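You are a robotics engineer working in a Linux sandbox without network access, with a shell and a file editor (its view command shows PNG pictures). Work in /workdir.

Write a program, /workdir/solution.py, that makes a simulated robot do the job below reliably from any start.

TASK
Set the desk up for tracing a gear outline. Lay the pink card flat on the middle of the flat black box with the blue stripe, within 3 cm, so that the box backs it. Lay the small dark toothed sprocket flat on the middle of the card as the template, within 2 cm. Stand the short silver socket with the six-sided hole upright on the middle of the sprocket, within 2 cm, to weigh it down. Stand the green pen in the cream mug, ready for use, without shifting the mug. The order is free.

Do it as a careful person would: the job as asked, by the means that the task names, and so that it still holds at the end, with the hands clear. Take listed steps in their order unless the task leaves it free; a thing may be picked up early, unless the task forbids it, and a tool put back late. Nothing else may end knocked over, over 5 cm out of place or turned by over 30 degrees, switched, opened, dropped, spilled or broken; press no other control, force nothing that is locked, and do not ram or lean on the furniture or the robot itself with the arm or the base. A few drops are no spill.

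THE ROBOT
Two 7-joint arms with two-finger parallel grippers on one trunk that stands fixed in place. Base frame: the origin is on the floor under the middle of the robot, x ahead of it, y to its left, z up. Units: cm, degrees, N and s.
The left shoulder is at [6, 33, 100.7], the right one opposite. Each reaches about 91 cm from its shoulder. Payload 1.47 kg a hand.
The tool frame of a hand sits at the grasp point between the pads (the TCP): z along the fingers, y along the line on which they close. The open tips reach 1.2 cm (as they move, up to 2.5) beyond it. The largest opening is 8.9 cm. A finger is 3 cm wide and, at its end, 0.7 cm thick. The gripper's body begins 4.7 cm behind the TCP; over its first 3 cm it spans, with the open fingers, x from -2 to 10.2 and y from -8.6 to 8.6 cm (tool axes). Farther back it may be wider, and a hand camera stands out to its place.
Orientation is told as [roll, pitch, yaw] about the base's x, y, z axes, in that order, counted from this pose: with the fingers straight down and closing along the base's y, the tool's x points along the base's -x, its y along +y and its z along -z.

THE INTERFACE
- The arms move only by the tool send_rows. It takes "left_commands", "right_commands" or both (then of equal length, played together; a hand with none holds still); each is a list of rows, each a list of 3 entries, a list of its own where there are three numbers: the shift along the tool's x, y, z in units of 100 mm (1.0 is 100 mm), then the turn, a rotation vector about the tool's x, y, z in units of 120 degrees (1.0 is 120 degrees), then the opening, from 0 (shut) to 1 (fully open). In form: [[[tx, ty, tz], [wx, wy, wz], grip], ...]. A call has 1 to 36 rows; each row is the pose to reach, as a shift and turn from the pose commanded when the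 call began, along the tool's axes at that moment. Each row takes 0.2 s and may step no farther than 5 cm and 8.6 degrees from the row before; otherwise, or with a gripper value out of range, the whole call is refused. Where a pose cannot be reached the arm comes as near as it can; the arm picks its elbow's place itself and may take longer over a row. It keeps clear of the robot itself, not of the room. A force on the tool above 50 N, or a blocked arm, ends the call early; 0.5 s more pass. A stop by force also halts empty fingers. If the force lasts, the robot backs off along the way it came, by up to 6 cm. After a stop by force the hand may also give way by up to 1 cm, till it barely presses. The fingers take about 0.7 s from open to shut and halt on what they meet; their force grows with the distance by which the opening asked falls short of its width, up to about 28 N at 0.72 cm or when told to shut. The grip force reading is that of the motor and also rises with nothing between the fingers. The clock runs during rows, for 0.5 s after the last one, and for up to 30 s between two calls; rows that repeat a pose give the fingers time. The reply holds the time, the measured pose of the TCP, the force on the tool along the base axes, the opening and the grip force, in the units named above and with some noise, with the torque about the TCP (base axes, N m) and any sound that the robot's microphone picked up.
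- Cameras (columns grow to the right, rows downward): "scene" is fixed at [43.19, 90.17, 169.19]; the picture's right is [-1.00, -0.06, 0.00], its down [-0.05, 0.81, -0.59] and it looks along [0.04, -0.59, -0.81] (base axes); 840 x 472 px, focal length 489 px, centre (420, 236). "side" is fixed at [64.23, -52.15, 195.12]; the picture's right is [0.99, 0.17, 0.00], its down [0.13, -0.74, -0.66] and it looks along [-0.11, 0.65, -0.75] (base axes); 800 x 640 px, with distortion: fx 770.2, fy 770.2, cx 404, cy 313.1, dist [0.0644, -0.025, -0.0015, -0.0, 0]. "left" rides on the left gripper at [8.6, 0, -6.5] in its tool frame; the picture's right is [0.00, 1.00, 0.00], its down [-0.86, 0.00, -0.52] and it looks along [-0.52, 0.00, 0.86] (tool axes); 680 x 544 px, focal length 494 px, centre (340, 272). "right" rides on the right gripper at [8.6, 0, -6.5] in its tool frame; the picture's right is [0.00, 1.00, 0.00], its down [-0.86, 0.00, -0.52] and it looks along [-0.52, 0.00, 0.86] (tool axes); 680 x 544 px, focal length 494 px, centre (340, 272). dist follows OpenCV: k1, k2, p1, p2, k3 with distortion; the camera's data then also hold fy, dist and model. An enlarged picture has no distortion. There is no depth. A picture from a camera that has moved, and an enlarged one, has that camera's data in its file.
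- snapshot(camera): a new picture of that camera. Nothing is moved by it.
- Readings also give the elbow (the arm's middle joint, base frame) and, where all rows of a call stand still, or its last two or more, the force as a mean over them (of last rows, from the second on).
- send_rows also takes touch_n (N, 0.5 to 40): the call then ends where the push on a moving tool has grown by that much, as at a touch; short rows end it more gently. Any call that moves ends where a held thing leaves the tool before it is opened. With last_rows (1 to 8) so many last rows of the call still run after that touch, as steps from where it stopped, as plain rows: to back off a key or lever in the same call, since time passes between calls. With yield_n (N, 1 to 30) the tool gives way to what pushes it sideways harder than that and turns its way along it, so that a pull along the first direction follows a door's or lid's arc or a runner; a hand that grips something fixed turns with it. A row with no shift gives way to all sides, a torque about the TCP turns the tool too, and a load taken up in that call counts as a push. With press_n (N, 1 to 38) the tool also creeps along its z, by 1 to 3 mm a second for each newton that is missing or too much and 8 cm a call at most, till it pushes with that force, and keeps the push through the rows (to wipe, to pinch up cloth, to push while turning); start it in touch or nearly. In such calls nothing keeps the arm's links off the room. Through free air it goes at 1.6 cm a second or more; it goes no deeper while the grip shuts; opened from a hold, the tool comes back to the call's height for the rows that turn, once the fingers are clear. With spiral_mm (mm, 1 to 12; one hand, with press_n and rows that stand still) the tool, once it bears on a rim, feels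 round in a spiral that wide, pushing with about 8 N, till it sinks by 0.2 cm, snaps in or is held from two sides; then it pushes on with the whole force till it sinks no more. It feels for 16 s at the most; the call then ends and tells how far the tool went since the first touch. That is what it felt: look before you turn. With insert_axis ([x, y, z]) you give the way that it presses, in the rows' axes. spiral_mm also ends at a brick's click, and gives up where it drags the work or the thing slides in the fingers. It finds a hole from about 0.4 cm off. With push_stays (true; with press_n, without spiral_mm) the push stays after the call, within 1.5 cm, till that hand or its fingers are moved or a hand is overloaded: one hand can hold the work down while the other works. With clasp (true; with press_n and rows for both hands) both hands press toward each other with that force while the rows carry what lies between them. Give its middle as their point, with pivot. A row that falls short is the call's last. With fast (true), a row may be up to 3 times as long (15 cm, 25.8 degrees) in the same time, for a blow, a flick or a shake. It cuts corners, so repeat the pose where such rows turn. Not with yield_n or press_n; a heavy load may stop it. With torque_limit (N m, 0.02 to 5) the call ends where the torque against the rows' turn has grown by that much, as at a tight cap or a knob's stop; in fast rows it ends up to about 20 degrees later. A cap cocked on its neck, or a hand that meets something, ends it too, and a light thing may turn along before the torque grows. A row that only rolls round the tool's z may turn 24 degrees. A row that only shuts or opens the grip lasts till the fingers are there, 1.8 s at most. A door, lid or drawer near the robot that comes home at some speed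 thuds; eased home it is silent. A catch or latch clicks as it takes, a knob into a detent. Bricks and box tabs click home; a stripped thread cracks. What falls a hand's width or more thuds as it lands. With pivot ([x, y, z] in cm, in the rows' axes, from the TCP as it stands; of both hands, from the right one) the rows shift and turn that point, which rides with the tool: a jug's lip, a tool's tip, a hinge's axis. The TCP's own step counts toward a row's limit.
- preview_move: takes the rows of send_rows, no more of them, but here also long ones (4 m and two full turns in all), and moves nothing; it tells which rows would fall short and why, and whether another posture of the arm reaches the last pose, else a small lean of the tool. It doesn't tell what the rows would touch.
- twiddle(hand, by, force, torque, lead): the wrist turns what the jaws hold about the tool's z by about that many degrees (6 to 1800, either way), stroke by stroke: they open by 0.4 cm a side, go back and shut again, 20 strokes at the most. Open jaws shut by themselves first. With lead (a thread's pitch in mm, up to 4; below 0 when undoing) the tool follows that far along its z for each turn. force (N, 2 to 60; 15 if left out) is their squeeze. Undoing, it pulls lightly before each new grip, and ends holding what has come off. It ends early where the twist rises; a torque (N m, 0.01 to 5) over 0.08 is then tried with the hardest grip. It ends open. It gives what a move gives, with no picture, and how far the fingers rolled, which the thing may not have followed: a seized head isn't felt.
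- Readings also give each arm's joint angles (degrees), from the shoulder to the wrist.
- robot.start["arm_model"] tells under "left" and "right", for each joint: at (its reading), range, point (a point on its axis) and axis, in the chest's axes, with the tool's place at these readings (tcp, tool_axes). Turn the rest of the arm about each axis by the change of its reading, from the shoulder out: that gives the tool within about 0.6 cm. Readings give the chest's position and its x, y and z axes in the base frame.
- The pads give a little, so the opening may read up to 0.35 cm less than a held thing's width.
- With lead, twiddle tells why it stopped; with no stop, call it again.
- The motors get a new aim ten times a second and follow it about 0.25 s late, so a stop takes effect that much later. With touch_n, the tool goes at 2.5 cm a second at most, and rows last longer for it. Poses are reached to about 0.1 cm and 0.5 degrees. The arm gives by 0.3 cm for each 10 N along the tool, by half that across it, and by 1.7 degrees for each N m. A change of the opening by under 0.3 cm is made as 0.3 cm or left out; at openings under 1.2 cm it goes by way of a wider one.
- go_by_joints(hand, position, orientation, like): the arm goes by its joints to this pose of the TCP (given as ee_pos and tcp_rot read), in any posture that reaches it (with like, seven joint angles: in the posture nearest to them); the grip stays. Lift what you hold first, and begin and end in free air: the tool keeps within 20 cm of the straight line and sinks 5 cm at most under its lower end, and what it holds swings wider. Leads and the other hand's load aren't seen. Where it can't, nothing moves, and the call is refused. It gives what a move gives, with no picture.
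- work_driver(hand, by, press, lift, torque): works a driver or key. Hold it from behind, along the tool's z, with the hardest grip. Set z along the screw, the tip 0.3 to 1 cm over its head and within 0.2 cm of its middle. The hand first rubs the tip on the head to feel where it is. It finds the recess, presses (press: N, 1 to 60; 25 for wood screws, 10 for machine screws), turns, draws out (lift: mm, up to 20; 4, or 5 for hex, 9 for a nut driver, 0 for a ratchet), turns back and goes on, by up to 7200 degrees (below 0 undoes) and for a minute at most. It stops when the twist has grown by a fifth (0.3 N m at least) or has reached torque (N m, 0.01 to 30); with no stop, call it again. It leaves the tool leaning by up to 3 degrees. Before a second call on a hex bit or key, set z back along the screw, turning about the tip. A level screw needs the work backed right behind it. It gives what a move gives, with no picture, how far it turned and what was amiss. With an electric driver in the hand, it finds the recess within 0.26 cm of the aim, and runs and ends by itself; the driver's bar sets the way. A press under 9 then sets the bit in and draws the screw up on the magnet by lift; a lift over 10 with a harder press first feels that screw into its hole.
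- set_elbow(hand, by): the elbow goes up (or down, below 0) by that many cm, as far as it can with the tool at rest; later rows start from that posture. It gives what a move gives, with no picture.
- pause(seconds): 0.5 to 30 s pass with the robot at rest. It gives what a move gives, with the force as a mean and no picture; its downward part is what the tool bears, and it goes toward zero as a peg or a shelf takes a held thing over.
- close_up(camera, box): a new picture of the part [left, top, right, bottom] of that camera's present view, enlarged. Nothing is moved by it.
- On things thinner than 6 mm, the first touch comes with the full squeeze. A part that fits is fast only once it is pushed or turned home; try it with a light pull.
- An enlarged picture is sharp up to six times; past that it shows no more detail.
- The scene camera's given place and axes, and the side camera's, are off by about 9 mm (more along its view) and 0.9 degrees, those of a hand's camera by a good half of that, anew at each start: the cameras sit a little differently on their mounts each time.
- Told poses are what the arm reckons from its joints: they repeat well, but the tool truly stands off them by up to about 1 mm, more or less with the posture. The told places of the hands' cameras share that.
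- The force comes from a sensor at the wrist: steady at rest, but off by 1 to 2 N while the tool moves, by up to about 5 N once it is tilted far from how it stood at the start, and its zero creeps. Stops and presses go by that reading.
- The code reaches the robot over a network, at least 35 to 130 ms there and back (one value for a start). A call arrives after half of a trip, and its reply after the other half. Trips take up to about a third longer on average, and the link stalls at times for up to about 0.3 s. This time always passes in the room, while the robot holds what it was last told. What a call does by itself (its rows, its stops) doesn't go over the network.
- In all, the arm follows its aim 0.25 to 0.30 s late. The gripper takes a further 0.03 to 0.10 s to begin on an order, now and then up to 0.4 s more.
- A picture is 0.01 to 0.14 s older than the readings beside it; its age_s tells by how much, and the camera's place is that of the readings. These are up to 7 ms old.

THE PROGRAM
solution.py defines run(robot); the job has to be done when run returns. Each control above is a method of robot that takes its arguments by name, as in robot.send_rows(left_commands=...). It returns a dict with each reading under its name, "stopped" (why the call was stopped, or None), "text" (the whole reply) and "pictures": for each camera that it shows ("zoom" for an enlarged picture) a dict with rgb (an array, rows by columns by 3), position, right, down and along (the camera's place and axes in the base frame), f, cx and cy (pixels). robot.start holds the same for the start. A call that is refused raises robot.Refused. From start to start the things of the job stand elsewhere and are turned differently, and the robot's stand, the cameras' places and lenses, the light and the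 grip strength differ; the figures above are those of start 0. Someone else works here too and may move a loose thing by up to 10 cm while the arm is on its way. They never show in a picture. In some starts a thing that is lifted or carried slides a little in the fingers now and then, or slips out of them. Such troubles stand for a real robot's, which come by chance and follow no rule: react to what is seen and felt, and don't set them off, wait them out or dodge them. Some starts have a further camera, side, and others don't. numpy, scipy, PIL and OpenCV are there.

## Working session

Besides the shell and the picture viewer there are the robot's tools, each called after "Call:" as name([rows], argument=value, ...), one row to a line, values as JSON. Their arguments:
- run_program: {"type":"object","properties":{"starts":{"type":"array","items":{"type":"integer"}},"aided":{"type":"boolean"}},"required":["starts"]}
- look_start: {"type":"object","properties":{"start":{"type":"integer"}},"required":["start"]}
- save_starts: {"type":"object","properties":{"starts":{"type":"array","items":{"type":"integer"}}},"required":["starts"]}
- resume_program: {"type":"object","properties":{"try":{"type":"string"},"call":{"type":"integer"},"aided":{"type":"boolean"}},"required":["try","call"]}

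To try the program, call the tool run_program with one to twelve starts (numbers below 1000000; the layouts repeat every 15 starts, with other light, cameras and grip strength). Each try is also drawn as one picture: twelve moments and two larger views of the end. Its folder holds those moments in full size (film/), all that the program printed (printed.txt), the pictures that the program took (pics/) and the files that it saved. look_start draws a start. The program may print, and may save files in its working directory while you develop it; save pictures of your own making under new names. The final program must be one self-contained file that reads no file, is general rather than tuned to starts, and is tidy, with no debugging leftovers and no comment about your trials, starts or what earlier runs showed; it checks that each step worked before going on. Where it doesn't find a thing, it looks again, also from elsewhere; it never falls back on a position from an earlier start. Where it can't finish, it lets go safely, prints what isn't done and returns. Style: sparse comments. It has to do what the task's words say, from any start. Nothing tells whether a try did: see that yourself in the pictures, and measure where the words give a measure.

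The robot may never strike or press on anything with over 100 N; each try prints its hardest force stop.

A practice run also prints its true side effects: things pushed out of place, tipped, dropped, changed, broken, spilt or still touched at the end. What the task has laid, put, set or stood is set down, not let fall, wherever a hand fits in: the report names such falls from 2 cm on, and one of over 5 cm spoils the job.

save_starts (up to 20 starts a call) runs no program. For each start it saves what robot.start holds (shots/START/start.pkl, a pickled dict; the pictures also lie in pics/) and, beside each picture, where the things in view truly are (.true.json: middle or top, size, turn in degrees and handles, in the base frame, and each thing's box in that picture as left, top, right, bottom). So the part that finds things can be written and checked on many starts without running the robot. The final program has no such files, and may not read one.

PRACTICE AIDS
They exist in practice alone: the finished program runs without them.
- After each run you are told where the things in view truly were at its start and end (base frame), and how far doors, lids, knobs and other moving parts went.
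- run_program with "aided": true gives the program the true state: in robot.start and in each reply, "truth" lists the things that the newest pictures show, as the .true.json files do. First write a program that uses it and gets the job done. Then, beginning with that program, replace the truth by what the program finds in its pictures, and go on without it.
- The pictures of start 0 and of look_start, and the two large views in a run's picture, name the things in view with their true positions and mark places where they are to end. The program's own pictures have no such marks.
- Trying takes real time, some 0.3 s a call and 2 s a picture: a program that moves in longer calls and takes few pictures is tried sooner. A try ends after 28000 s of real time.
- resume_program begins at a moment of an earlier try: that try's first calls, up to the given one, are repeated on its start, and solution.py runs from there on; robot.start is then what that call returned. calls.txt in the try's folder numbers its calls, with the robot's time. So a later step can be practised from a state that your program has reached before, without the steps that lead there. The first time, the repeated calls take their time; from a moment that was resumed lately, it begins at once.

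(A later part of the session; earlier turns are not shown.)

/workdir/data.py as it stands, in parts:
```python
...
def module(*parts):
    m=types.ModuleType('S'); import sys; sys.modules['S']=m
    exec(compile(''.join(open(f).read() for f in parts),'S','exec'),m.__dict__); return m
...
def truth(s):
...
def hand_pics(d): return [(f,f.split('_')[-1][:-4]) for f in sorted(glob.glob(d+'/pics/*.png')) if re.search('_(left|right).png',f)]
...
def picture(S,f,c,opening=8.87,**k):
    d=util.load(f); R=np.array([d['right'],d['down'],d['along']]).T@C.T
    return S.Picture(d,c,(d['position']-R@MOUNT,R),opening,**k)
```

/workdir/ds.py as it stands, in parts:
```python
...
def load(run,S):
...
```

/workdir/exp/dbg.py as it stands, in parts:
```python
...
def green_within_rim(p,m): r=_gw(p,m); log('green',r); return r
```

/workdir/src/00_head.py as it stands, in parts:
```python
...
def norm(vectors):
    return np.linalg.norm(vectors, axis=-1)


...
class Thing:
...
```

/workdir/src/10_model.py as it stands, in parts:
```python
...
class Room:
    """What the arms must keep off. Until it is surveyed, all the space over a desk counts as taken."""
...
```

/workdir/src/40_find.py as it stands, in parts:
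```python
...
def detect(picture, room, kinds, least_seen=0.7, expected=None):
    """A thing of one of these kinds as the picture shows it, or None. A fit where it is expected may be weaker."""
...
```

Call:
run_program(starts=[1017,1018,1019,2010,2011,2012,2013,2014,2015,2016,2017,2018])

```text
start 1017: the program ran to its end; ended at 360 s after 232 calls; force stops 0; side effects: none; picture: runs/043_start1017/film.png
truly, at the start (base frame, cm): index card middle [45.6, 23.9, 82.1], turned -86.0 degrees; drive belt box middle [71.9, 5.1, 84.0], turned -84.0 degrees; thirteen-tooth sprocket middle [65.9, -31.7, 82.3], turned 133.0 degrees; socket middle [57.0, 22.8, 83.8], turned -86.0 degrees; pen middle [34.4, 8.8, 82.5], turned -96.0 degrees; mug middle [38.0, 49.6, 86.7], turned 95.0 degrees
truly, at the end (base frame, cm): index card middle [71.8, 4.4, 86.1], turned -23.0 degrees; drive belt box middle [71.9, 5.1, 84.0], turned -84.0 degrees; thirteen-tooth sprocket middle [71.8, 4.0, 86.5], turned -174.0 degrees; socket middle [71.6, 3.9, 88.6], turned 174.0 degrees; pen middle [38.9, 50.0, 89.4], turned -108.0 degrees; mug middle [38.0, 49.6, 86.7], turned 95.0 degrees
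truly, parts that move: key cabinet door turns from 0 (shut) to 105 (open) degrees: 0 at the start, 0 to 0 on the way, 0 at the end; radio volume knob turns from 0 (shut) to 270 (open) degrees: 0 at the start, 0 to 0 on the way, 0 at the end; radio tuning knob turns from 0 (shut) to 270 (open) degrees: 0 at the start, 0 to 0 on the way, 0 at the end
Setback: the socket slipped
Setback: the socket slipped
The desk is set up.

start 1018: the program ran to its end; ended at 516 s after 314 calls; force stops 0; side effects: none; picture: runs/043_start1018/film.png
truly, at the start (base frame, cm): index card middle [61.0, 23.1, 82.1], turned -86.0 degrees; drive belt box middle [77.7, 8.4, 84.0], turned -166.0 degrees; thirteen-tooth sprocket middle [79.6, -14.4, 82.3], turned 40.0 degrees; socket middle [63.8, 45.2, 83.8], turned -166.0 degrees; pen middle [40.3, 2.4, 82.5], turned 174.0 degrees; mug middle [44.6, 49.0, 86.7], turned 90.0 degrees
truly, at the end (base frame, cm): index card middle [77.0, 8.1, 86.1], turned 104.0 degrees; drive belt box middle [77.7, 8.4, 84.0], turned -166.0 degrees; thirteen-tooth sprocket middle [76.6, 7.6, 86.5], turned 73.0 degrees; socket middle [76.6, 7.7, 88.6], turned 114.0 degrees; pen middle [44.1, 49.4, 89.4], turned -78.0 degrees; mug middle [44.6, 49.0, 86.7], turned 90.0 degrees
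truly, parts that move: radio volume knob turns from 0 (shut) to 270 (open) degrees: 0 at the start, 0 to 0 on the way, 0 at the end; key cabinet door turns from 0 (shut) to 105 (open) degrees: 0 at the start, 0 to 0 on the way, 0 at the end; desk chest second drawer slides from 0 (shut) to 416 (open) mm: 0 at the start, 0 to 0 on the way, 0 at the end; radio tuning knob turns from 0 (shut) to 270 (open) degrees: 0 at the start, 0 to 0 on the way, 0 at the end
Setback: the card slipped
Setback: the socket slipped
Setback: the socket slipped
Setback: the socket slipped
The desk is set up.

start 1019: the program ran to its end; ended at 331 s after 204 calls; force stops 0; side effects: none; picture: runs/043_start1019/film.png
truly, at the start (base frame, cm): index card middle [28.5, 7.0, 82.1], turned -86.0 degrees; drive belt box middle [71.9, -2.3, 84.0], turned 175.0 degrees; thirteen-tooth sprocket middle [39.3, -37.5, 82.3], turned 140.0 degrees; socket middle [48.0, 16.4, 83.8], turned -149.0 degrees; pen middle [50.5, -6.3, 82.5], turned -122.0 degrees; mug middle [42.4, 28.8, 86.7], turned 72.0 degrees
truly, at the end (base frame, cm): index card middle [71.2, -2.4, 86.1], turned -96.0 degrees; drive belt box middle [71.9, -2.3, 84.0], turned 175.0 degrees; thirteen-tooth sprocket middle [70.6, -2.7, 86.5], turned -166.0 degrees; socket middle [70.8, -2.6, 88.6], turned 121.0 degrees; pen middle [41.5, 29.4, 89.4], turned -80.0 degrees; mug middle [42.4, 28.8, 86.7], turned 72.0 degrees
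truly, parts that move: key cabinet door turns from 0 (shut) to 105 (open) degrees: 0 at the start, 0 to 0 on the way, 0 at the end; radio volume knob turns from 0 (shut) to 270 (open) degrees: 0 at the start, 0 to 0 on the way, 0 at the end; radio tuning knob turns from 0 (shut) to 270 (open) degrees: 0 at the start, 0 to 0 on the way, 0 at the end
The desk is set up.

start 2010: the program ran to its end; ended at 415 s after 271 calls; force stops 0; side effects: none; picture: runs/043_start2010/film.png
truly, at the start (base frame, cm): index card middle [44.9, 35.1, 82.1], turned -86.0 degrees; drive belt box middle [67.9, 38.4, 84.0], turned 1.0 degrees; thirteen-tooth sprocket middle [66.8, 3.9, 82.3], turned -155.0 degrees; socket middle [83.3, 29.1, 83.8], turned 174.0 degrees; pen middle [39.1, -1.5, 82.5], turned 55.0 degrees; mug middle [41.1, 62.9, 86.7], turned -86.0 degrees
truly, at the end (base frame, cm): index card middle [67.1, 38.4, 86.1], turned -87.0 degrees; drive belt box middle [67.9, 38.4, 84.0], turned 1.0 degrees; thirteen-tooth sprocket middle [66.7, 37.9, 86.5], turned -95.0 degrees; socket middle [66.8, 38.0, 88.6], turned 147.0 degrees; pen middle [39.1, 66.2, 89.5], turned -43.0 degrees; mug middle [41.1, 62.9, 86.7], turned -86.0 degrees
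truly, parts that move: key cabinet door turns from 0 (shut) to 105 (open) degrees: 0 at the start, 0 to 0 on the way, 0 at the end; desk chest top drawer slides from 0 (shut) to 416 (open) mm: 0 at the start, 0 to 0 on the way, 0 at the end; desk chest second drawer slides from 0 (shut) to 416 (open) mm: 0 at the start, 0 to 0 on the way, 0 at the end; heater fan turns from 0 (shut) to 360 (open) degrees: 0 at the start, 0 to 0 on the way, 0 at the end
Setback: the pen is no longer where it was
Setback: the pen slipped
Setback: the pen is out of reach
Setback: the socket slipped
The desk is set up.

start 2011: the program ran to its end; ended at 356 s after 196 calls; force stops 0; side effects: none; picture: runs/043_start2011/film.png
truly, at the start (base frame, cm): index card middle [30.6, 0.2, 82.1], turned -86.0 degrees; drive belt box middle [56.3, -16.7, 84.0], turned -176.0 degrees; thirteen-tooth sprocket middle [36.9, -27.3, 82.3], turned 124.0 degrees; socket middle [77.8, 3.6, 83.8], turned 89.0 degrees; pen middle [33.2, -17.1, 82.5], turned 26.0 degrees; mug middle [34.6, 32.6, 86.7], turned -152.0 degrees
truly, at the end (base frame, cm): index card middle [55.7, -16.8, 86.1], turned -87.0 degrees; drive belt box middle [56.3, -16.7, 84.0], turned -176.0 degrees; thirteen-tooth sprocket middle [55.2, -17.4, 86.5], turned 171.0 degrees; socket middle [55.4, -17.5, 88.6], turned 74.0 degrees; pen middle [36.5, 35.7, 89.4], turned -101.0 degrees; mug middle [34.6, 32.6, 86.7], turned -152.0 degrees
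truly, parts that move: key cabinet door turns from 0 (shut) to 105 (open) degrees: 0 at the start, 0 to 0 on the way, 0 at the end; radio volume knob turns from 0 (shut) to 270 (open) degrees: 0 at the start, 0 to 0 on the way, 0 at the end; radio tuning knob turns from 0 (shut) to 270 (open) degrees: 0 at the start, 0 to 0 on the way, 0 at the end
The desk is set up.

start 2012: the program ran to its end; ended at 313 s after 206 calls; force stops 0; side effects: none; picture: runs/043_start2012/film.png
truly, at the start (base frame, cm): index card middle [38.1, 2.9, 82.1], turned -86.0 degrees; drive belt box middle [75.2, 1.4, 84.0], turned -18.0 degrees; thirteen-tooth sprocket middle [66.8, -22.9, 82.3], turned -48.0 degrees; socket middle [79.3, 31.7, 83.8], turned 18.0 degrees; pen middle [47.7, -0.2, 82.5], turned -81.0 degrees; mug middle [50.0, 28.5, 86.7], turned 58.0 degrees
truly, at the end (base frame, cm): index card middle [75.3, 1.7, 86.1], turned -106.0 degrees; drive belt box middle [75.2, 1.4, 84.0], turned -18.0 degrees; thirteen-tooth sprocket middle [74.5, 1.4, 86.5], turned -56.0 degrees; socket middle [74.7, 1.5, 88.6], turned -28.0 degrees; pen middle [49.5, 29.1, 89.4], turned -108.0 degrees; mug middle [50.0, 28.5, 86.7], turned 58.0 degrees
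truly, parts that move: radio volume knob turns from 0 (shut) to 270 (open) degrees: 0 at the start, 0 to 0 on the way, 0 at the end; key cabinet door turns from 0 (shut) to 105 (open) degrees: 0 at the start, 0 to 0 on the way, 0 at the end; radio tuning knob turns from 0 (shut) to 270 (open) degrees: 0 at the start, 0 to 0 on the way, 0 at the end
Setback: the card is not under the fingers
The desk is set up.

start 2013: the program ran to its end; ended at 354 s after 214 calls; force stops 0; side effects: none; picture: runs/043_start2013/film.png
truly, at the start (base frame, cm): index card middle [39.5, -17.6, 82.1], turned -86.0 degrees; drive belt box middle [60.7, -3.9, 84.0], turned -17.0 degrees; thirteen-tooth sprocket middle [61.6, -28.9, 82.3], turned 37.0 degrees; socket middle [80.4, 4.6, 83.8], turned -49.0 degrees; pen middle [33.9, -2.1, 82.5], turned -125.0 degrees; mug middle [57.9, 35.6, 86.7], turned -173.0 degrees
truly, at the end (base frame, cm): index card middle [60.7, -3.2, 86.1], turned -111.0 degrees; drive belt box middle [60.7, -3.9, 84.0], turned -17.0 degrees; thirteen-tooth sprocket middle [60.8, -3.0, 86.5], turned 55.0 degrees; socket middle [60.9, -3.0, 88.6], turned -49.0 degrees; pen middle [60.6, 37.9, 89.4], turned -111.0 degrees; mug middle [57.9, 35.6, 86.7], turned -173.0 degrees
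truly, parts that move: key cabinet door turns from 0 (shut) to 105 (open) degrees: 0 at the start, 0 to 0 on the way, 0 at the end; radio volume knob turns from 0 (shut) to 270 (open) degrees: 0 at the start, 0 to 0 on the way, 0 at the end; radio tuning knob turns from 0 (shut) to 270 (open) degrees: 0 at the start, 0 to 0 on the way, 0 at the end; heater fan turns from 0 (shut) to 360 (open) degrees: 0 at the start, 0 to 0 on the way, 0 at the end; desk chest top drawer slides from 0 (shut) to 416 (open) mm: 0 at the start, 0 to 0 on the way, 0 at the end; desk chest second drawer slides from 0 (shut) to 416 (open) mm: 0 at the start, 0 to 0 on the way, 0 at the end
Setback: the sprocket's shift was stopped: stopped in row 4 (right hand): the held thing left the tool; the commanded pose is now the measured one
The desk is set up.

start 2014: the program ran to its end; ended at 371 s after 229 calls; force stops 0; side effects: none; picture: runs/043_start2014/film.png
truly, at the start (base frame, cm): index card middle [66.4, 37.5, 82.1], turned -86.0 degrees; drive belt box middle [62.9, -7.9, 84.0], turned -159.0 degrees; thirteen-tooth sprocket middle [41.9, -15.8, 82.3], turned -56.0 degrees; socket middle [66.7, 23.3, 83.8], turned 70.0 degrees; pen middle [43.1, 9.7, 82.5], turned 52.0 degrees; mug middle [36.7, 42.4, 86.7], turned -134.0 degrees
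truly, at the end (base frame, cm): index card middle [62.2, -7.9, 86.1], turned -72.0 degrees; drive belt box middle [62.9, -7.9, 84.0], turned -159.0 degrees; thirteen-tooth sprocket middle [62.3, -7.8, 86.5], turned -136.0 degrees; socket middle [62.4, -7.7, 88.6], turned 57.0 degrees; pen middle [38.3, 41.5, 89.4], turned 99.0 degrees; mug middle [36.7, 42.4, 86.7], turned -134.0 degrees
truly, parts that move: radio volume knob turns from 0 (shut) to 270 (open) degrees: 0 at the start, 0 to 0 on the way, 0 at the end; radio tuning knob turns from 0 (shut) to 270 (open) degrees: 0 at the start, 0 to 0 on the way, 0 at the end; key cabinet door turns from 0 (shut) to 105 (open) degrees: 0 at the start, 0 to 0 on the way, 0 at the end; heater thermostat turns from 0 (shut) to 120 (open) degrees: 0 at the start, 0 to 0 on the way, 0 at the end
The desk is set up.

start 2015: the program ran to its end; ended at 349 s after 228 calls; force stops 0; side effects: none; picture: runs/043_start2015/film.png
truly, at the start (base frame, cm): index card middle [55.2, 21.5, 82.1], turned -86.0 degrees; drive belt box middle [49.6, 4.4, 84.0], turned 83.0 degrees; thirteen-tooth sprocket middle [47.8, -34.0, 82.3], turned 86.0 degrees; socket middle [57.4, 33.4, 83.8], turned 121.0 degrees; pen middle [46.9, -13.1, 82.5], turned -132.0 degrees; mug middle [54.9, 45.9, 86.7], turned 167.0 degrees
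truly, at the end (base frame, cm): index card middle [50.7, 4.1, 86.1], turned -16.0 degrees; drive belt box middle [49.6, 4.4, 84.0], turned 83.0 degrees; thirteen-tooth sprocket middle [50.9, 3.8, 86.5], turned 167.0 degrees; socket middle [51.3, 4.1, 88.6], turned 34.0 degrees; pen middle [56.5, 46.4, 88.5], turned -73.0 degrees; mug middle [54.9, 45.9, 86.7], turned 167.0 degrees
truly, parts that move: key cabinet door turns from 0 (shut) to 105 (open) degrees: 0 at the start, 0 to 0 on the way, 0 at the end; radio volume knob turns from 0 (shut) to 270 (open) degrees: 0 at the start, 0 to 0 on the way, 0 at the end; radio tuning knob turns from 0 (shut) to 270 (open) degrees: 0 at the start, 0 to 0 on the way, 0 at the end
Setback: the pen slipped
Setback: the socket slipped
The desk is set up.

start 2016: the program ran to its end; ended at 336 s after 201 calls; force stops 0; side effects: none; picture: runs/043_start2016/film.png
truly, at the start (base frame, cm): index card middle [29.5, 8.1, 82.1], turned -86.0 degrees; drive belt box middle [64.0, 7.1, 84.0], turned -100.0 degrees; thirteen-tooth sprocket middle [44.4, -37.9, 82.3], turned -117.0 degrees; socket middle [64.6, 42.2, 83.8], turned 127.0 degrees; pen middle [45.1, 7.4, 82.5], turned 94.0 degrees; mug middle [51.8, 43.3, 86.7], turned -149.0 degrees; ring binder middle [65.0, 55.0, 97.9], turned -90.0 degrees
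truly, at the end (base frame, cm): index card middle [64.0, 6.7, 86.1], turned -11.0 degrees; drive belt box middle [64.0, 7.1, 84.0], turned -100.0 degrees; thirteen-tooth sprocket middle [63.6, 6.3, 86.5], turned -46.0 degrees; socket middle [63.6, 6.2, 88.6], turned 64.0 degrees; pen middle [43.4, 7.4, 82.5], turned 91.0 degrees; mug middle [51.8, 43.3, 86.7], turned -149.0 degrees
truly, parts that move: radio volume knob turns from 0 (shut) to 270 (open) degrees: 0 at the start, 0 to 0 on the way, 0 at the end; key cabinet door turns from 0 (shut) to 105 (open) degrees: 0 at the start, 0 to 0 on the way, 0 at the end; heater fan turns from 0 (shut) to 360 (open) degrees: 0 at the start, 0 to 0 on the way, 0 at the end; radio tuning knob turns from 0 (shut) to 270 (open) degrees: 0 at the start, 0 to 0 on the way, 0 at the end
Setback: the pen slipped
The desk is set up.

start 2017: the program ran to its end; ended at 354 s after 213 calls; force stops 0; side effects: none; picture: runs/043_start2017/film.png
truly, at the start (base frame, cm): index card middle [47.6, -12.8, 82.1], turned -86.0 degrees; drive belt box middle [70.1, -9.6, 84.0], turned -114.0 degrees; thirteen-tooth sprocket middle [45.4, -36.0, 82.3], turned 95.0 degrees; socket middle [58.6, 7.4, 83.8], turned -112.0 degrees; pen middle [56.4, -33.5, 82.5], turned 92.0 degrees; mug middle [44.4, 33.2, 86.7], turned -35.0 degrees
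truly, at the end (base frame, cm): index card middle [69.6, -10.4, 86.1], turned -24.0 degrees; drive belt box middle [70.1, -9.6, 84.0], turned -114.0 degrees; thirteen-tooth sprocket middle [70.0, -9.4, 86.5], turned 150.0 degrees; socket middle [70.0, -9.5, 88.6], turned 162.0 degrees; pen middle [42.6, 36.5, 89.4], turned -84.0 degrees; mug middle [44.4, 33.2, 86.7], turned -35.0 degrees
truly, parts that move: key cabinet door turns from 0 (shut) to 105 (open) degrees: 0 at the start, 0 to 0 on the way, 0 at the end; radio volume knob turns from 0 (shut) to 270 (open) degrees: 0 at the start, 0 to 0 on the way, 0 at the end; radio tuning knob turns from 0 (shut) to 270 (open) degrees: 0 at the start, 0 to 0 on the way, 0 at the end
Setback: the socket is no longer where it was
The desk is set up.

start 2018: the program ran to its end; ended at 311 s after 203 calls; force stops 0; side effects: none; picture: runs/043_start2018/film.png
truly, at the start (base frame, cm): index card middle [41.8, 28.6, 82.1], turned -86.0 degrees; drive belt box middle [77.4, 18.6, 84.0], turned -91.0 degrees; thirteen-tooth sprocket middle [49.9, -13.9, 82.3], turned -51.0 degrees; socket middle [78.5, 50.7, 83.8], turned -91.0 degrees; pen middle [49.7, -1.7, 82.5], turned 16.0 degrees; mug middle [59.7, 51.2, 86.7], turned -49.0 degrees; ring binder middle [75.0, 65.0, 97.9], turned -90.0 degrees
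truly, at the end (base frame, cm): index card middle [77.3, 19.2, 86.1], turned -179.0 degrees; drive belt box middle [77.4, 18.6, 84.0], turned -91.0 degrees; thirteen-tooth sprocket middle [76.5, 19.0, 86.5], turned -13.0 degrees; socket middle [76.6, 18.9, 88.6], turned -138.0 degrees; pen middle [58.2, 54.8, 89.4], turned -88.0 degrees; mug middle [59.7, 51.2, 86.7], turned -49.0 degrees
truly, parts that move: key cabinet door turns from 0 (shut) to 105 (open) degrees: 0 at the start, 0 to 0 on the way, 0 at the end; desk chest top drawer slides from 0 (shut) to 416 (open) mm: 0 at the start, 0 to 0 on the way, 0 at the end; desk chest second drawer slides from 0 (shut) to 416 (open) mm: 0 at the start, 0 to 0 on the way, 0 at the end; radio volume knob turns from 0 (shut) to 270 (open) degrees: 0 at the start, 0 to 0 on the way, 0 at the end
Setback: the pen slipped
Setback: the pen is no longer where it was
The desk is set up.
```

```bash
cd /workdir; sed -n 1,75p runs/043_start2016/calls.txt | tr '\n' ';'; echo; ls runs/043_start2016/pics | tr '\n' ' '; cat mont.py; cat rs.py; cat dev.sh; diff <(cat src/*.py) solution.py && echo same
```

```text
1 2.3 s go_by_joints;2 4.8 s go_by_joints;3 8.3 s go_by_joints;4 8.4 s snapshot;5 9.9 s go_by_joints;6 10.1 s snapshot;7 12.1 s go_by_joints;8 12.2 s snapshot;9 14.4 s go_by_joints;10 14.5 s snapshot;11 16.2 s go_by_joints;12 17.8 s go_by_joints;13 17.9 s snapshot;14 19.6 s go_by_joints;15 19.7 s snapshot;16 21.8 s go_by_joints;17 22.0 s snapshot;18 24.1 s go_by_joints;19 24.2 s snapshot;20 35.9 s go_by_joints;21 36.0 s preview_move;22 37.2 s send_rows;23 40.4 s send_rows;24 42.4 s send_rows;25 54.2 s go_by_joints;26 54.3 s preview_move;27 55.2 s send_rows;28 55.3 s snapshot;29 56.7 s send_rows;30 56.8 s snapshot;31 58.1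 s send_rows;32 60.5 s send_rows;33 61.4 s send_rows;34 62.4 s send_rows;35 63.5 s send_rows;36 64.6 s send_rows;37 66.0 s send_rows;38 66.8 s send_rows;39 67.9 s send_rows;40 69.3 s send_rows;41 71.6 s go_by_joints;42 73.7 s go_by_joints;43 75.1 s send_rows;44 75.2 s snapshot;45 82.2 s go_by_joints;46 82.3 s preview_move;47 84.4 s send_rows;48 84.5 s snapshot;49 86.1 s send_rows;50 87.8 s send_rows;51 87.9 s snapshot;52 91.2 s send_rows;53 92.3 s send_rows;54 93.8 s send_rows;55 93.9 s snapshot;56 97.4 s send_rows;57 99.7 s go_by_joints;58 101.9 s go_by_joints;59 104.5 s go_by_joints;60 106.7 s go_by_joints;61 108.2 s go_by_joints;62 109.3 s go_by_joints;63 110.5 s go_by_joints;64 112.4 s go_by_joints;65 113.2 s go_by_joints;66 113.3 s preview_move;67 117.0 s send_rows;68 118.3 s send_rows;69 119.4 s send_rows;70 121.7 s send_rows;71 124.2 s go_by_joints;72 125.5 s go_by_joints;73 127.0 s go_by_joints;74 129.1 s go_by_joints;75 131.3 s go_by_joints;
000_left.json 000_left.png 000_right.json 000_right.png 000_scene.json 000_scene.png 000_side.json 000_side.png 005_right.json 005_right.png 007_right.json 007_right.png 009_right.json 009_right.png 012_right.json 012_right.png 015_left.json 015_left.png 018_left.json 018_left.png 020_left.json 020_left.png 022_left.json 022_left.png 034_left.json 034_left.png 036_left.json 036_left.png 053_left.json 053_left.png 058_left.json 058_left.png 062_left.json 062_left.png 067_left.json 067_left.png 096_right.json 096_right.png 104_right.json 104_right.png 106_right.json 106_right.png 112_right.json 112_right.png 114_right.json 114_right.png 128_right.json 128_right.png 132_right.json 132_right.png 134_right.json 134_right.png 148_right.json 148_right.png 152_right.json 152_right.png 155_right.json 155_right.png 160_right.json 160_right.png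 179_right.json 179_right.png 187_right.json 187_right.png 189_right.json 189_right.png 201_left.json 201_left.png 203_left.json 203_left.png 213_left.json 213_left.png 220_left.json 220_left.png 223_left.json 223_left.png 225_left.json 225_left.png 227_left.json 227_left.png 228_left.json 228_left.png 230_left.json 230_left.png import sys,cv2,numpy as np
def mont(files,cols,scale,out,labels=None):
    ims=[]
    for i,f in enumerate(files):
        im=cv2.imread(f) if isinstance(f,str) else f
        im=cv2.resize(im,None,fx=scale,fy=scale,interpolation=cv2.INTER_AREA if scale<1 else cv2.INTER_CUBIC)
        lab=labels[i] if labels else (f if isinstance(f,str) else '')
        cv2.putText(im,lab[-40:],(3,14),0,0.45,(0,255,255),1)
        ims.append(im)
    h=max(i.shape[0] for i in ims);w=max(i.shape[1] for i in ims)
    rows=(len(ims)+cols-1)//cols
    M=np.zeros((rows*h,cols*w,3),np.uint8)
    for k,i in enumerate(ims): M[k//cols*h:k//cols*h+i.shape[0],k%cols*w:k%cols*w+i.shape[1]]=i
    cv2.imwrite(out,M)
if __name__=='__main__':
    mont(sys.argv[4:],int(sys.argv[2]),float(sys.argv[3]),sys.argv[1])
"""rs.py glob : setbacks and end errors from the logs"""
import glob,sys,re,json,numpy as np
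for d in sorted(glob.glob('/workdir/runs/'+sys.argv[1])):
    T={}; 
    for l in open(d+'/log.txt'):
        m=re.match(r'\d+ snapshot \w+ (.*)',l)
        if m:
            for p in m[1].split(' | '):
                q=re.match(r'(\w+) (\[.*\]) y(\S+) t(\S+)',p)
                if q: T[q[1]]=np.array(json.loads(q[2]))
    e=[np.linalg.norm((T[a]-T[b])[:2]) for a,b in(('card','box'),('sprocket','card'),('socket','sprocket'))]
    L=open(d+'/log.txt').read()
    print(d.split('/')[-1],np.round(e,1),'searches',re.findall(r'>> search (\w+)',L),'nudges',L.count('>> nudge'),'aside',L.count('>> set_aside'),'slides',L.count('>> slide'),'shifts',L.count('>> shift'))
#!/bin/bash
cd /workdir; cat src/*.py exp/dbg.py exp/${1:-full}.py > solution.py; python3 -m pyflakes solution.py 2>/dev/null | grep -v redefinition; python3 -c "import solution"
same
```

View /workdir/runs/043_start2016/film.png

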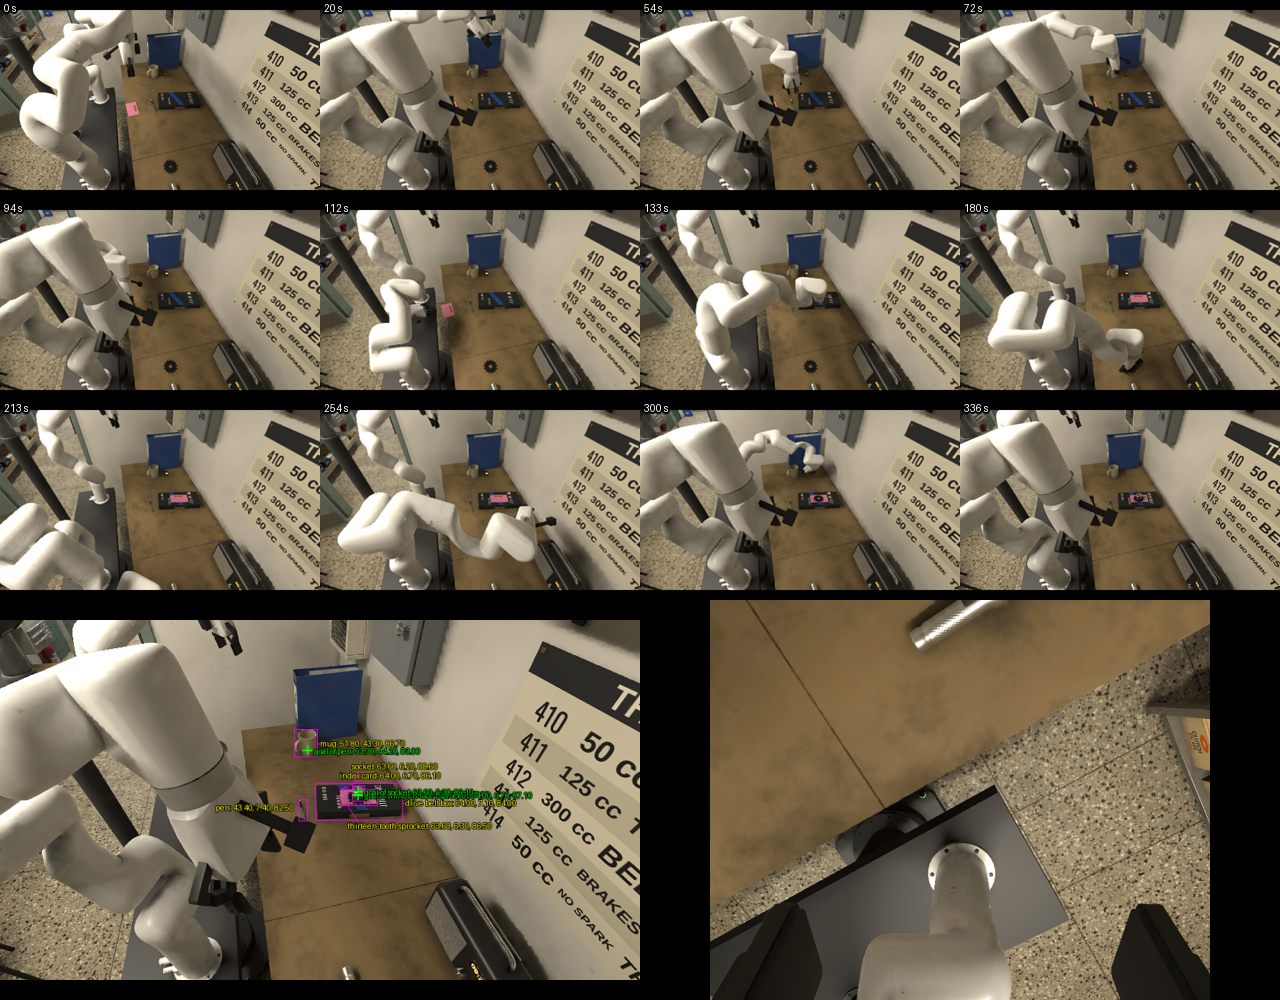

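```bash
cd /workdir && python3 mont.py /tmp/m.png 2 1.0 runs/043_start2016/pics/053_left.png runs/043_start2016/pics/228_left.png runs/043_start2016/pics/227_left.png runs/043_start2016/pics/230_left.png; cat runs/043_start2016/pics/053_left.json; cat off.py | head -60; ls; ls exp
```

```text
{"position": [53.24, 44.29, 121.3], "right": [0.8661, -0.4997, 0.0013], "down": [-0.4997, -0.8661, 0.0047], "along": [-0.0012, -0.0047, -1.0], "f": 494.5, "cx": 340.0, "cy": 272.0, "age_s": 0.094}import glob,pickle,numpy as np,data,fake,cv2,time
from scipy.spatial import cKDTree
np.set_printoptions(precision=1,suppress=True,linewidth=200)
S=data.module(*sorted(glob.glob('src/*.py')))
def job(n):
    d=pickle.load(open(glob.glob(f'runs/01[89]_start{n}/room.pkl')[0],'rb'))
    R=fake.Fake(n,S); R.start['pictures']={}
    J=S.Job(R); r=J.room
    r.level,r.front,r.back,r.ends,r.heights=d['level'],d['front'],d['back'],d['ends'],d['heights']
    for k,(f,y,s) in d['things'].items(): J.note(S.Thing(k,f,y,s))
    for k,(c,y) in data.truth(n).items():
        if k not in J.things: J.note(S.Thing(k,np.array([c[0],c[1],r.level]),y))
    S.map_clutter(r,[])
    for a in J.arms: R.set(a.side,a.resting); a.readings.update(R.st); a.commanded=a.pose
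    J.calibration=True
    return J,R
K=3
def px(p): p=np.atleast_2d(p); return np.c_[(75-p[:,1])*K,(100-p[:,0])*K].astype(np.int32)
def draw(J,n=''):
    r=J.room; H=np.zeros((80,150)); q=r.clutter.data[:-1]; q=q[(np.abs(q[:,1])<74)&(q[:,0]<99)]
    np.maximum.at(H,((100-q[:,0]).astype(int),(75-q[:,1]).astype(int)),q[:,2]-82+5)
    im=cv2.resize(cv2.applyColorMap((H*6).astype(np.uint8),cv2.COLORMAP_JET),None,fx=K,fy=K,interpolation=0)
    for t in r.things.values(): cv2.polylines(im,[px(t.outline())],True,(255,255,255))
    cv2.polylines(im,[px(np.array([[r.front,r.ends[0]],[r.front,r.ends[1]],[r.back,r.ends[1]],[r.back,r.ends[0]]]))],True,(128,128,128))
    cv2.putText(im,str(n),(4,235),0,.6,(255,255,255),2)
    return im
data.py
dev.sh
ds.py
ed.py
ev.py
ev2.py
exp
fake.py
lg.sh
m.png
mont.py
o.pkl
o1.txt
o2.txt
off.py
ov.py
p1.pkl
p2.pkl
pc.py
pics
rs.py
runs
shots
sk.py
solution.py
src
src_bak1
src_bak2
src_bak3
src_bak4
src_bak5
src_bak6
src_bak7
src_bak8
src_bak9
start0
summ.py
t1.py
t10.py
t11.py
t12.py
t13.py
t14.py
t15.py
t16.py
t17.py
t18.py
t19.py
t2.py
t20.py
t21.py
t22.py
t23.py
t24.py
t25.py
t26.py
t27.py
t3.py
t30.py
t31.py
t32.py
t33.py
t34.py
t4.py
t5.py
t6.py
t7.py
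t8.py
t9.py
unused.py
util.py
v
v6.png
base.py
dbg.py
e1.py
e2.py
e3.py
e4.py
e5.py
full.py
kin.py
ko.py
mix.py
r1.py
r2.py
res.py
roll.py
roll2.py
s1.py
s2.py
sp.py
sv.py
```

View /tmp/m.png

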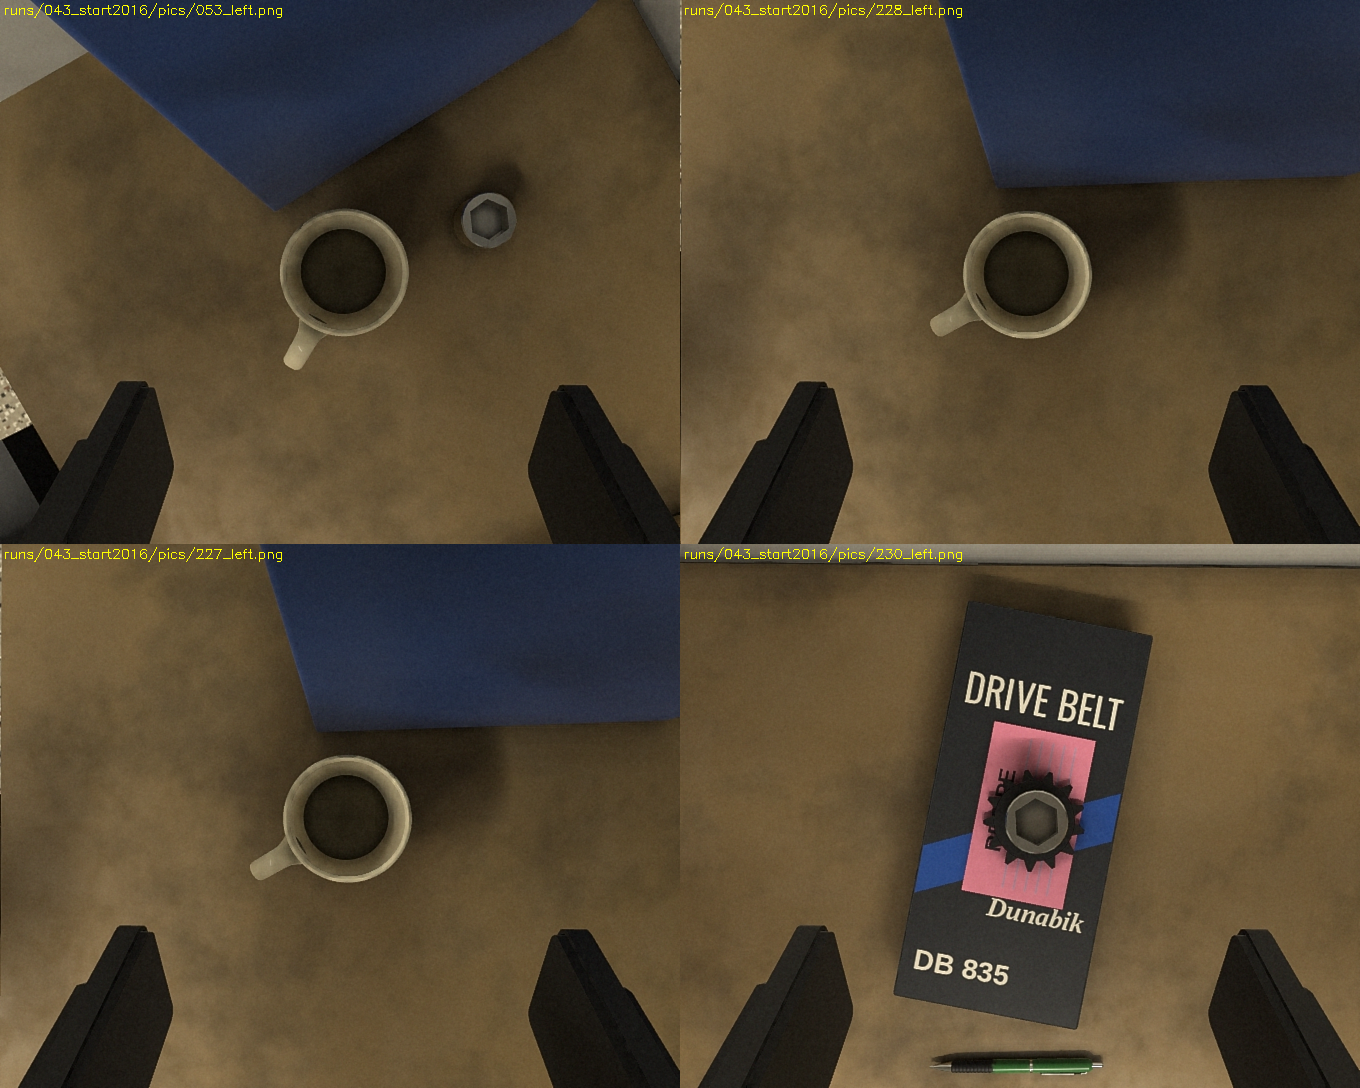

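```bash
cd /workdir && tail -22 runs/043_start2016/calls.txt | tr '\n' ';'; echo; cat data.py; cat ds.py | head -50; cat exp/dbg.py | head -70; cat exp/res.py
```

```text
180 301.1 s send_rows;181 301.4 s preview_move;182 308.6 s send_rows;183 308.7 s snapshot;184 310.6 s send_rows;185 312.7 s send_rows;186 315.3 s send_rows;187 317.5 s send_rows;188 319.8 s send_rows;189 319.9 s snapshot;190 321.5 s go_by_joints;191 322.8 s send_rows;192 322.9 s snapshot;193 325.1 s go_by_joints;194 325.2 s snapshot;195 327.9 s go_by_joints;196 328.1 s snapshot;197 328.3 s snapshot;198 330.6 s go_by_joints;199 330.6 s snapshot;200 333.3 s go_by_joints;201 335.5 s go_by_joints;
import glob,json,re,numpy as np,util,types
def module(*parts):
    m=types.ModuleType('S'); import sys; sys.modules['S']=m
    exec(compile(''.join(open(f).read() for f in parts),'S','exec'),m.__dict__); return m
NAMES={'index card':'card','drive belt box':'box','thirteen-tooth sprocket':'sprocket','socket':'socket','pen':'pen','mug':'mug'}
def truth(s):
    T={}
    for f in glob.glob(f'/workdir/shots/{s%15}/pics/*.true.json'):
        for t in json.load(open(f))['things']:
            if t['name'] in NAMES:
                c=np.array(t['centre']); c[2]=82; y=t['yaw']; n=NAMES[t['name']]
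                if n=='mug': c-=1.9*np.array([np.cos(np.radians(y)),np.sin(np.radians(y)),0])
                if n=='box': y+=90
                T[n]=(c,y)
    return T
def hand_pics(d): return [(f,f.split('_')[-1][:-4]) for f in sorted(glob.glob(d+'/pics/*.png')) if re.search('_(left|right).png',f)]
MOUNT=np.array([8.6,0,-6.5]); C=np.array([[0,1,0],[-.8561,0,-.5168],[-.5168,0,.8561]]).T
def picture(S,f,c,opening=8.87,**k):
    d=util.load(f); R=np.array([d['right'],d['down'],d['along']]).T@C.T
    return S.Picture(d,c,(d['position']-R@MOUNT,R),opening,**k)
"""offline dataset from logged runs"""
import glob,re,os,pickle,json,numpy as np,data,pc
def src(): return data.module(*sorted(glob.glob('/workdir/src/*.py')))
def parse(run):
    F=pc.files(run); op={'left':8.87,'right':8.87}; out=[]; level=81.95; ctx=[]
    for l in open(f'/workdir/runs/{run}/log.txt'):
        m=re.match(r'\d+ t\S+ \S+ (left|right) .* op (\S+)',l)
        if m: op[m[1]]=float(m[2])
        m=re.match(r'<< _feel_desk \S+ (\S+)',l)
        if m: level=float(m[1])
        m=re.match(r'(\d+) snapshot (left|right) ?(.*)',l)
        if m and int(m[1]) in F:
            T={}
            for p in m[3].split(' | '):
                q=re.match(r'(\w+) (\[.*\]) y(\S+) t(\S+)',p)
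                if q: T[q[1]]=(np.array(json.loads(q[2])),float(q[3]),float(q[4]))
            out.append(dict(run=run,n=int(m[1]),f=F[int(m[1])],side=m[2],opening=op[m[2]],truth=T,asked=[]))
        m=re.match(r'>> sight (\w+)',l)
        if m and out: out[-1]['asked'].append(m[1])
    return out,level
def load(run,S):
    cf=f'/workdir/runs/{run}/ds.pkl'
    if os.path.exists(cf): return pickle.load(open(cf,'rb'))
    rows,level=parse(run)
    first=[data.picture(S,f,c) for f,c in data.hand_pics(f'/workdir/runs/{run}') if '/000_' in f]
    sv=[r for r in rows if not r['asked']][:8]
    P=first+[data.picture(S,r['f'],r['side']) for r in sv]
    cal=S.Calibration(P); cal.pin_level(level)
    room=S.Room(); room.level=level
    for p in P: p.mask_hand(.25)
    S.measure_desk(room,P)
    for r in rows: r.update(mount=cal.mount(r['side']).copy(),level=level,desk=(room.front,room.back,room.ends),tone=[p.desk_tone for p in P if p.camera==r['side']][-1])
    pickle.dump(rows,open(cf,'wb')); return rows
def things(S,r):
    T={}
    for n,(c,y,t) in r['truth'].items():
        if n not in S.SIZES: continue
        c=c.copy(); c[2]-=S.SIZES[n][2]/2+(82-r['level'])
        if n=='mug': c-=1.9*S.along(y)
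        if n=='box': y+=90
        T[n]=S.Thing(n,c,y); T[n].tilt=t
    return T
def build(S,r):
    p=data.picture(S,r['f'],r['side'],r['opening'],desk_tone=r['tone'])
    T=things(S,r); room=S.Room(); room.level=r['level']; room.front,room.back,room.ends=r['desk']
    held=[n for n,t in T.items() if np.linalg.norm(t.middle-p.pose[0])<9 and n not in('box','mug') and (t.tilt>20 or t.foot[2]>87.5) and abs(r['opening']-{'pen':1.15,'card':.25,'sprocket':7.2,'socket':4.17}[n])<.25]
    for n in held:
        t=T.pop(n)
        if n!='pen' and n!='card': p.load=S.held_spheres(t,p.pose)
    if 'pen' in T and T['pen'].tilt>20: T.pop('pen')

# ---- development only
import time as _time
np.set_printoptions(precision=2,suppress=True,linewidth=220)
_LOG=[]
def log(*a):
    with open('log.txt','a') as f: print(*a,file=f)
class Spy:
    def __init__(s,r): s.r=r; s.start=r.start; s.Refused=r.Refused; s.n=0; s.truth={}; s.upd(r.start)
    def upd(s,rep):
        for t in rep.get('truth') or []: s.truth[t['name']]=t
    def __getattr__(s,k):
        f=getattr(s.r,k)
        def g(**kw):
            s.n+=1
            try: rep=f(**kw)
            except s.Refused as e: log(s.n,k,'REFUSED',e,np.round(kw.get('like',0))); raise
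            s.upd(rep)
            h=kw.get('hand') or ('left' if 'left_commands' in kw else 'right' if 'right_commands' in kw else kw.get('camera'))
            o={a:b for a,b in kw.items() if not a.endswith('commands') and a not in('position','orientation','like','hand','camera')}
            if k in('snapshot','close_up'):
                log(s.n,k,h,' | '.join('%s %s y%s t%s'%(t['name'].split()[-1],t['centre'],t['yaw'],t['tilt']) for t in rep.get('truth') or [] if 'yaw' in t and 'binder' not in t['name']))
            elif k=='pause': log(s.n,'pause',kw)
            elif k=='preview_move': log(s.n,'preview',rep['text'][:300] if 'short' in rep['text'] else 'ok')
            else: log(s.n,'t%.1f'%rep['time'],k[:5],h,len(kw.get(h+'_commands',[])),o,rep[h+'_ee_pos'],rep[h+'_tcp_rot'],'F',rep[h+'_ft_force'],'op',rep[h+'_opening'],rep[h+'_finger_force'],'q',np.round(rep[h+'_joint angles']).astype(int).tolist(),'STOP '+rep['stopped'] if rep['stopped'] else '',('like %s %s'%(np.round(kw['like']).astype(int).tolist(),np.round(kw['position'],1))) if 'like' in kw and (rep['stopped'] or abs(np.array(kw['like'])-rep[h+'_joint angles']).max()>4) else '')
            return rep
        return g
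def _trace(cls,name,show=lambda r:''):
    f=getattr(cls,name)
    def g(self,*a,**k):
        t=_time.process_time(); log('>>',name,*[x for x in a if isinstance(x,(str,Thing))])
        try: r=f(self,*a,**k)
        except Setback as e: log('!!',name,e); raise
        log('<<',name,'%.1fs'%(_time.process_time()-t),show(r)); return r
    setattr(cls,name,g)
def _ap(a): return 'cost %.1f z%s q%s'%(a.cost,a.poses[-1][1][:,2],np.round(a.joints).astype(int).tolist())
def _plan(r): return r and (r[-2].side,_ap(r[-1]))
for _n in('sight','search'): _trace(Job,_n,str)
for _n in('plan_grasp','plan_pinch'): _trace(Job,_n,_plan)
for _n in('survey','stand_pen','lay','stand_socket','relocate','slide','grasp','carry_over','shift','nudge','draw_out','set_aside','set_down','lay_down','recover','check','put_down','note_slip','let_go','advance'): _trace(Job,_n)
_trace(Job,'_feel_desk',str); _trace(Arm,'glide',str)
def guarded(f):
    def run(robot):
        import traceback
        try: f(Spy(robot))
        except Exception as e: log(traceback.format_exc()); print('ENDED BY',repr(e)[:150])
    return run
_gw=green_within_rim
def green_within_rim(p,m): r=_gw(p,m); log('green',r); return r
_full=run
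@guarded
def run(robot):
    import pickle
    st=pickle.load(open('/workdir/shots/114/start.pkl','rb'))
    robot.start={**st,**robot.start,'pictures':{}}
    _full(robot)
```

```bash
cd /workdir && cat > t35.py <<'E'
"""mug views from all runs, labelled by whether the pen is in the mug"""
import glob,re,os,json,pickle,sys,numpy as np,cv2,data,util
from multiprocessing import Pool
S=data.module(*sorted(glob.glob('src/*.py')))
def one(d):
    n=int(d.split('start')[-1]); T=data.truth(n); mug=S.Thing('mug',T['mug'][0],T['mug'][1]); out=[]; tone={}
    for f,c in data.hand_pics(d):
        j=json.load(open(f[:-4]+'.json')); eye=np.array(j['position']); v=mug.top-eye
        ang=np.degrees(np.arccos(v@np.array(j['along'])/np.linalg.norm(v)))
        if tone.get(c) is None or (ang<26 and np.linalg.norm(v)<45 and -v[2]>0.5*np.linalg.norm(v)):
            p=data.picture(S,f,c,1.0 if 0 else 8.87,desk_tone=tone.get(c)); tone[c]=p.desk_tone
            if not(ang<26 and np.linalg.norm(v)<45): continue
            room=S.Room(); room.level=82; room.front=22; room.back=95; room.ends=(mug.foot[1]-16,mug.foot[1]+16)
            m=S.detect(p,room,['mug'],0.4,mug)
            if m: out.append(dict(f=f,c=c,tone=p.desk_tone,foot=m.foot,yaw=m.yaw,g=S.green_within_rim(p,m),dist=np.linalg.norm(v),slant=np.degrees(np.arccos(-v[2]/np.linalg.norm(v)))))
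    return out
if __name__=='__main__':
    R=sorted(glob.glob('runs/03[89]_start*')+glob.glob('runs/04[123]_start*')+glob.glob('runs/03[0-6]_start*'))
    with Pool(os.cpu_count()) as P: O=sum(P.map(one,R),[])
    pickle.dump(O,open('mugs.pkl','wb')); print(len(R),len(O))
    print(np.sort([round(o['g'],2) for o in O]).tolist())
E
nproc; OMP_NUM_THREADS=1 timeout 570 python3 t35.py
```

```text
2
105 358
[0.0, 0.0, 0.0, 0.0, 0.0, 0.0, 0.0, 0.0, 0.0, 0.0, 0.0, 0.0, 0.0, 0.0, 0.0, 0.0, 0.0, 0.0, 0.0, 0.0, 0.0, 0.0, 0.0, 0.0, 0.0, 0.0, 0.0, 0.0, 0.0, 0.0, 0.0, 0.0, 0.0, 0.0, 0.0, 0.0, 0.0, 0.0, 0.0, 0.0, 0.0, 0.0, 0.0, 0.0, 0.0, 0.0, 0.0, 0.0, 0.0, 0.0, 0.0, 0.0, 0.0, 0.0, 0.0, 0.0, 0.0, 0.0, 0.0, 0.0, 0.0, 0.0, 0.0, 0.0, 0.0, 0.0, 0.0, 0.0, 0.0, 0.0, 0.0, 0.0, 0.0, 0.0, 0.0, 0.01, 0.01, 0.01, 0.01, 0.01, 0.01, 0.01, 0.01, 0.01, 0.01, 0.01, 0.01, 0.01, 0.01, 0.01, 0.02, 0.02, 0.02, 0.02, 0.02, 0.02, 0.02, 0.02, 0.02, 0.02, 0.02, 0.02, 0.02, 0.02, 0.02, 0.02, 0.03, 0.03, 0.03, 0.03, 0.03, 0.03, 0.04, 0.04, 0.04, 0.04, 0.04, 0.04, 0.04, 0.04, 0.04, 0.04, 0.04, 0.04, 0.04, 0.04, 0.04, 0.04, 0.04, 0.04, 0.04, 0.05, 0.05, 0.05, 0.05, 0.05, 0.05, 0.05, 0.05, 0.05, 0.05, 0.05, 0.05, 0.05, 0.05, 0.05, 0.06, 0.06, 0.06, 0.06, 0.06, 0.06, 0.06, 0.06, 0.06, 0.07, 0.07, 0.07, 0.07, 0.08, 0.08, 0.08, 0.09, 0.09, 0.09, 0.09, 0.09, 0.1, 0.1, 0.1, 0.11, 0.11, 0.11, 0.11, 0.11, 0.12, 0.12, 0.13, 0.13, 0.14, 0.14, 0.14, 0.15, 0.16, 0.16, 0.17, 0.18, 0.18, 0.19, 0.19, 0.19, 0.19, 0.2, 0.22, 0.24, 0.24, 0.25, 0.26, 0.28, 0.28, 0.29, 0.3, 0.33, 0.35, 0.36, 0.43, 0.46, 0.66, 0.98, 2.01, 2.13, 2.18, 2.24, 2.27, 2.27, 2.28, 2.31, 2.32, 2.33, 2.35, 2.35, 2.36, 2.45, 2.47, 2.48, 2.48, 2.56, 2.62, 2.64, 2.66, 2.67, 2.69, 2.7, 2.7, 2.7, 2.7, 2.71, 2.71, 2.73, 2.73, 2.76, 2.78, 2.79, 2.8, 2.8, 2.85, 2.88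, 2.88, 2.89, 2.91, 2.91, 2.92, 2.94, 2.95, 2.96, 2.96, 3.01, 3.04, 3.07, 3.08, 3.09, 3.09, 3.09, 3.12, 3.13, 3.16, 3.16, 3.18, 3.19, 3.2, 3.22, 3.24, 3.25, 3.25, 3.25, 3.27, 3.28, 3.28, 3.3, 3.32, 3.33, 3.34, 3.34, 3.35, 3.35, 3.35, 3.37, 3.37, 3.41, 3.41, 3.42, 3.42, 3.42, 3.42, 3.43, 3.43, 3.44, 3.45, 3.46, 3.48, 3.48, 3.5, 3.54, 3.55, 3.56, 3.56, 3.56, 3.59, 3.62, 3.65, 3.67, 3.68, 3.68, 3.69, 3.7, 3.71, 3.74, 3.74, 3.75, 3.76, 3.76, 3.77, 3.77, 3.78, 3.79, 3.79, 3.81, 3.81, 3.83, 3.83, 3.84, 3.88, 3.89, 3.89, 3.9, 3.91, 3.94, 4.0, 4.03, 4.03, 4.03, 4.03, 4.05, 4.12, 4.15, 4.18, 4.2, 4.2, 4.3, 4.31, 4.45, 4.46, 4.53, 4.8, 4.8, 5.0, 6.19, 6.26]/workdir/t35.py:9: RuntimeWarning: invalid value encountered in arccos
  ang=np.degrees(np.arccos(v@np.array(j['along'])/np.linalg.norm(v)))
/workdir/t35.py:9: RuntimeWarning: invalid value encountered in arccos
  ang=np.degrees(np.arccos(v@np.array(j['along'])/np.linalg.norm(v)))
```

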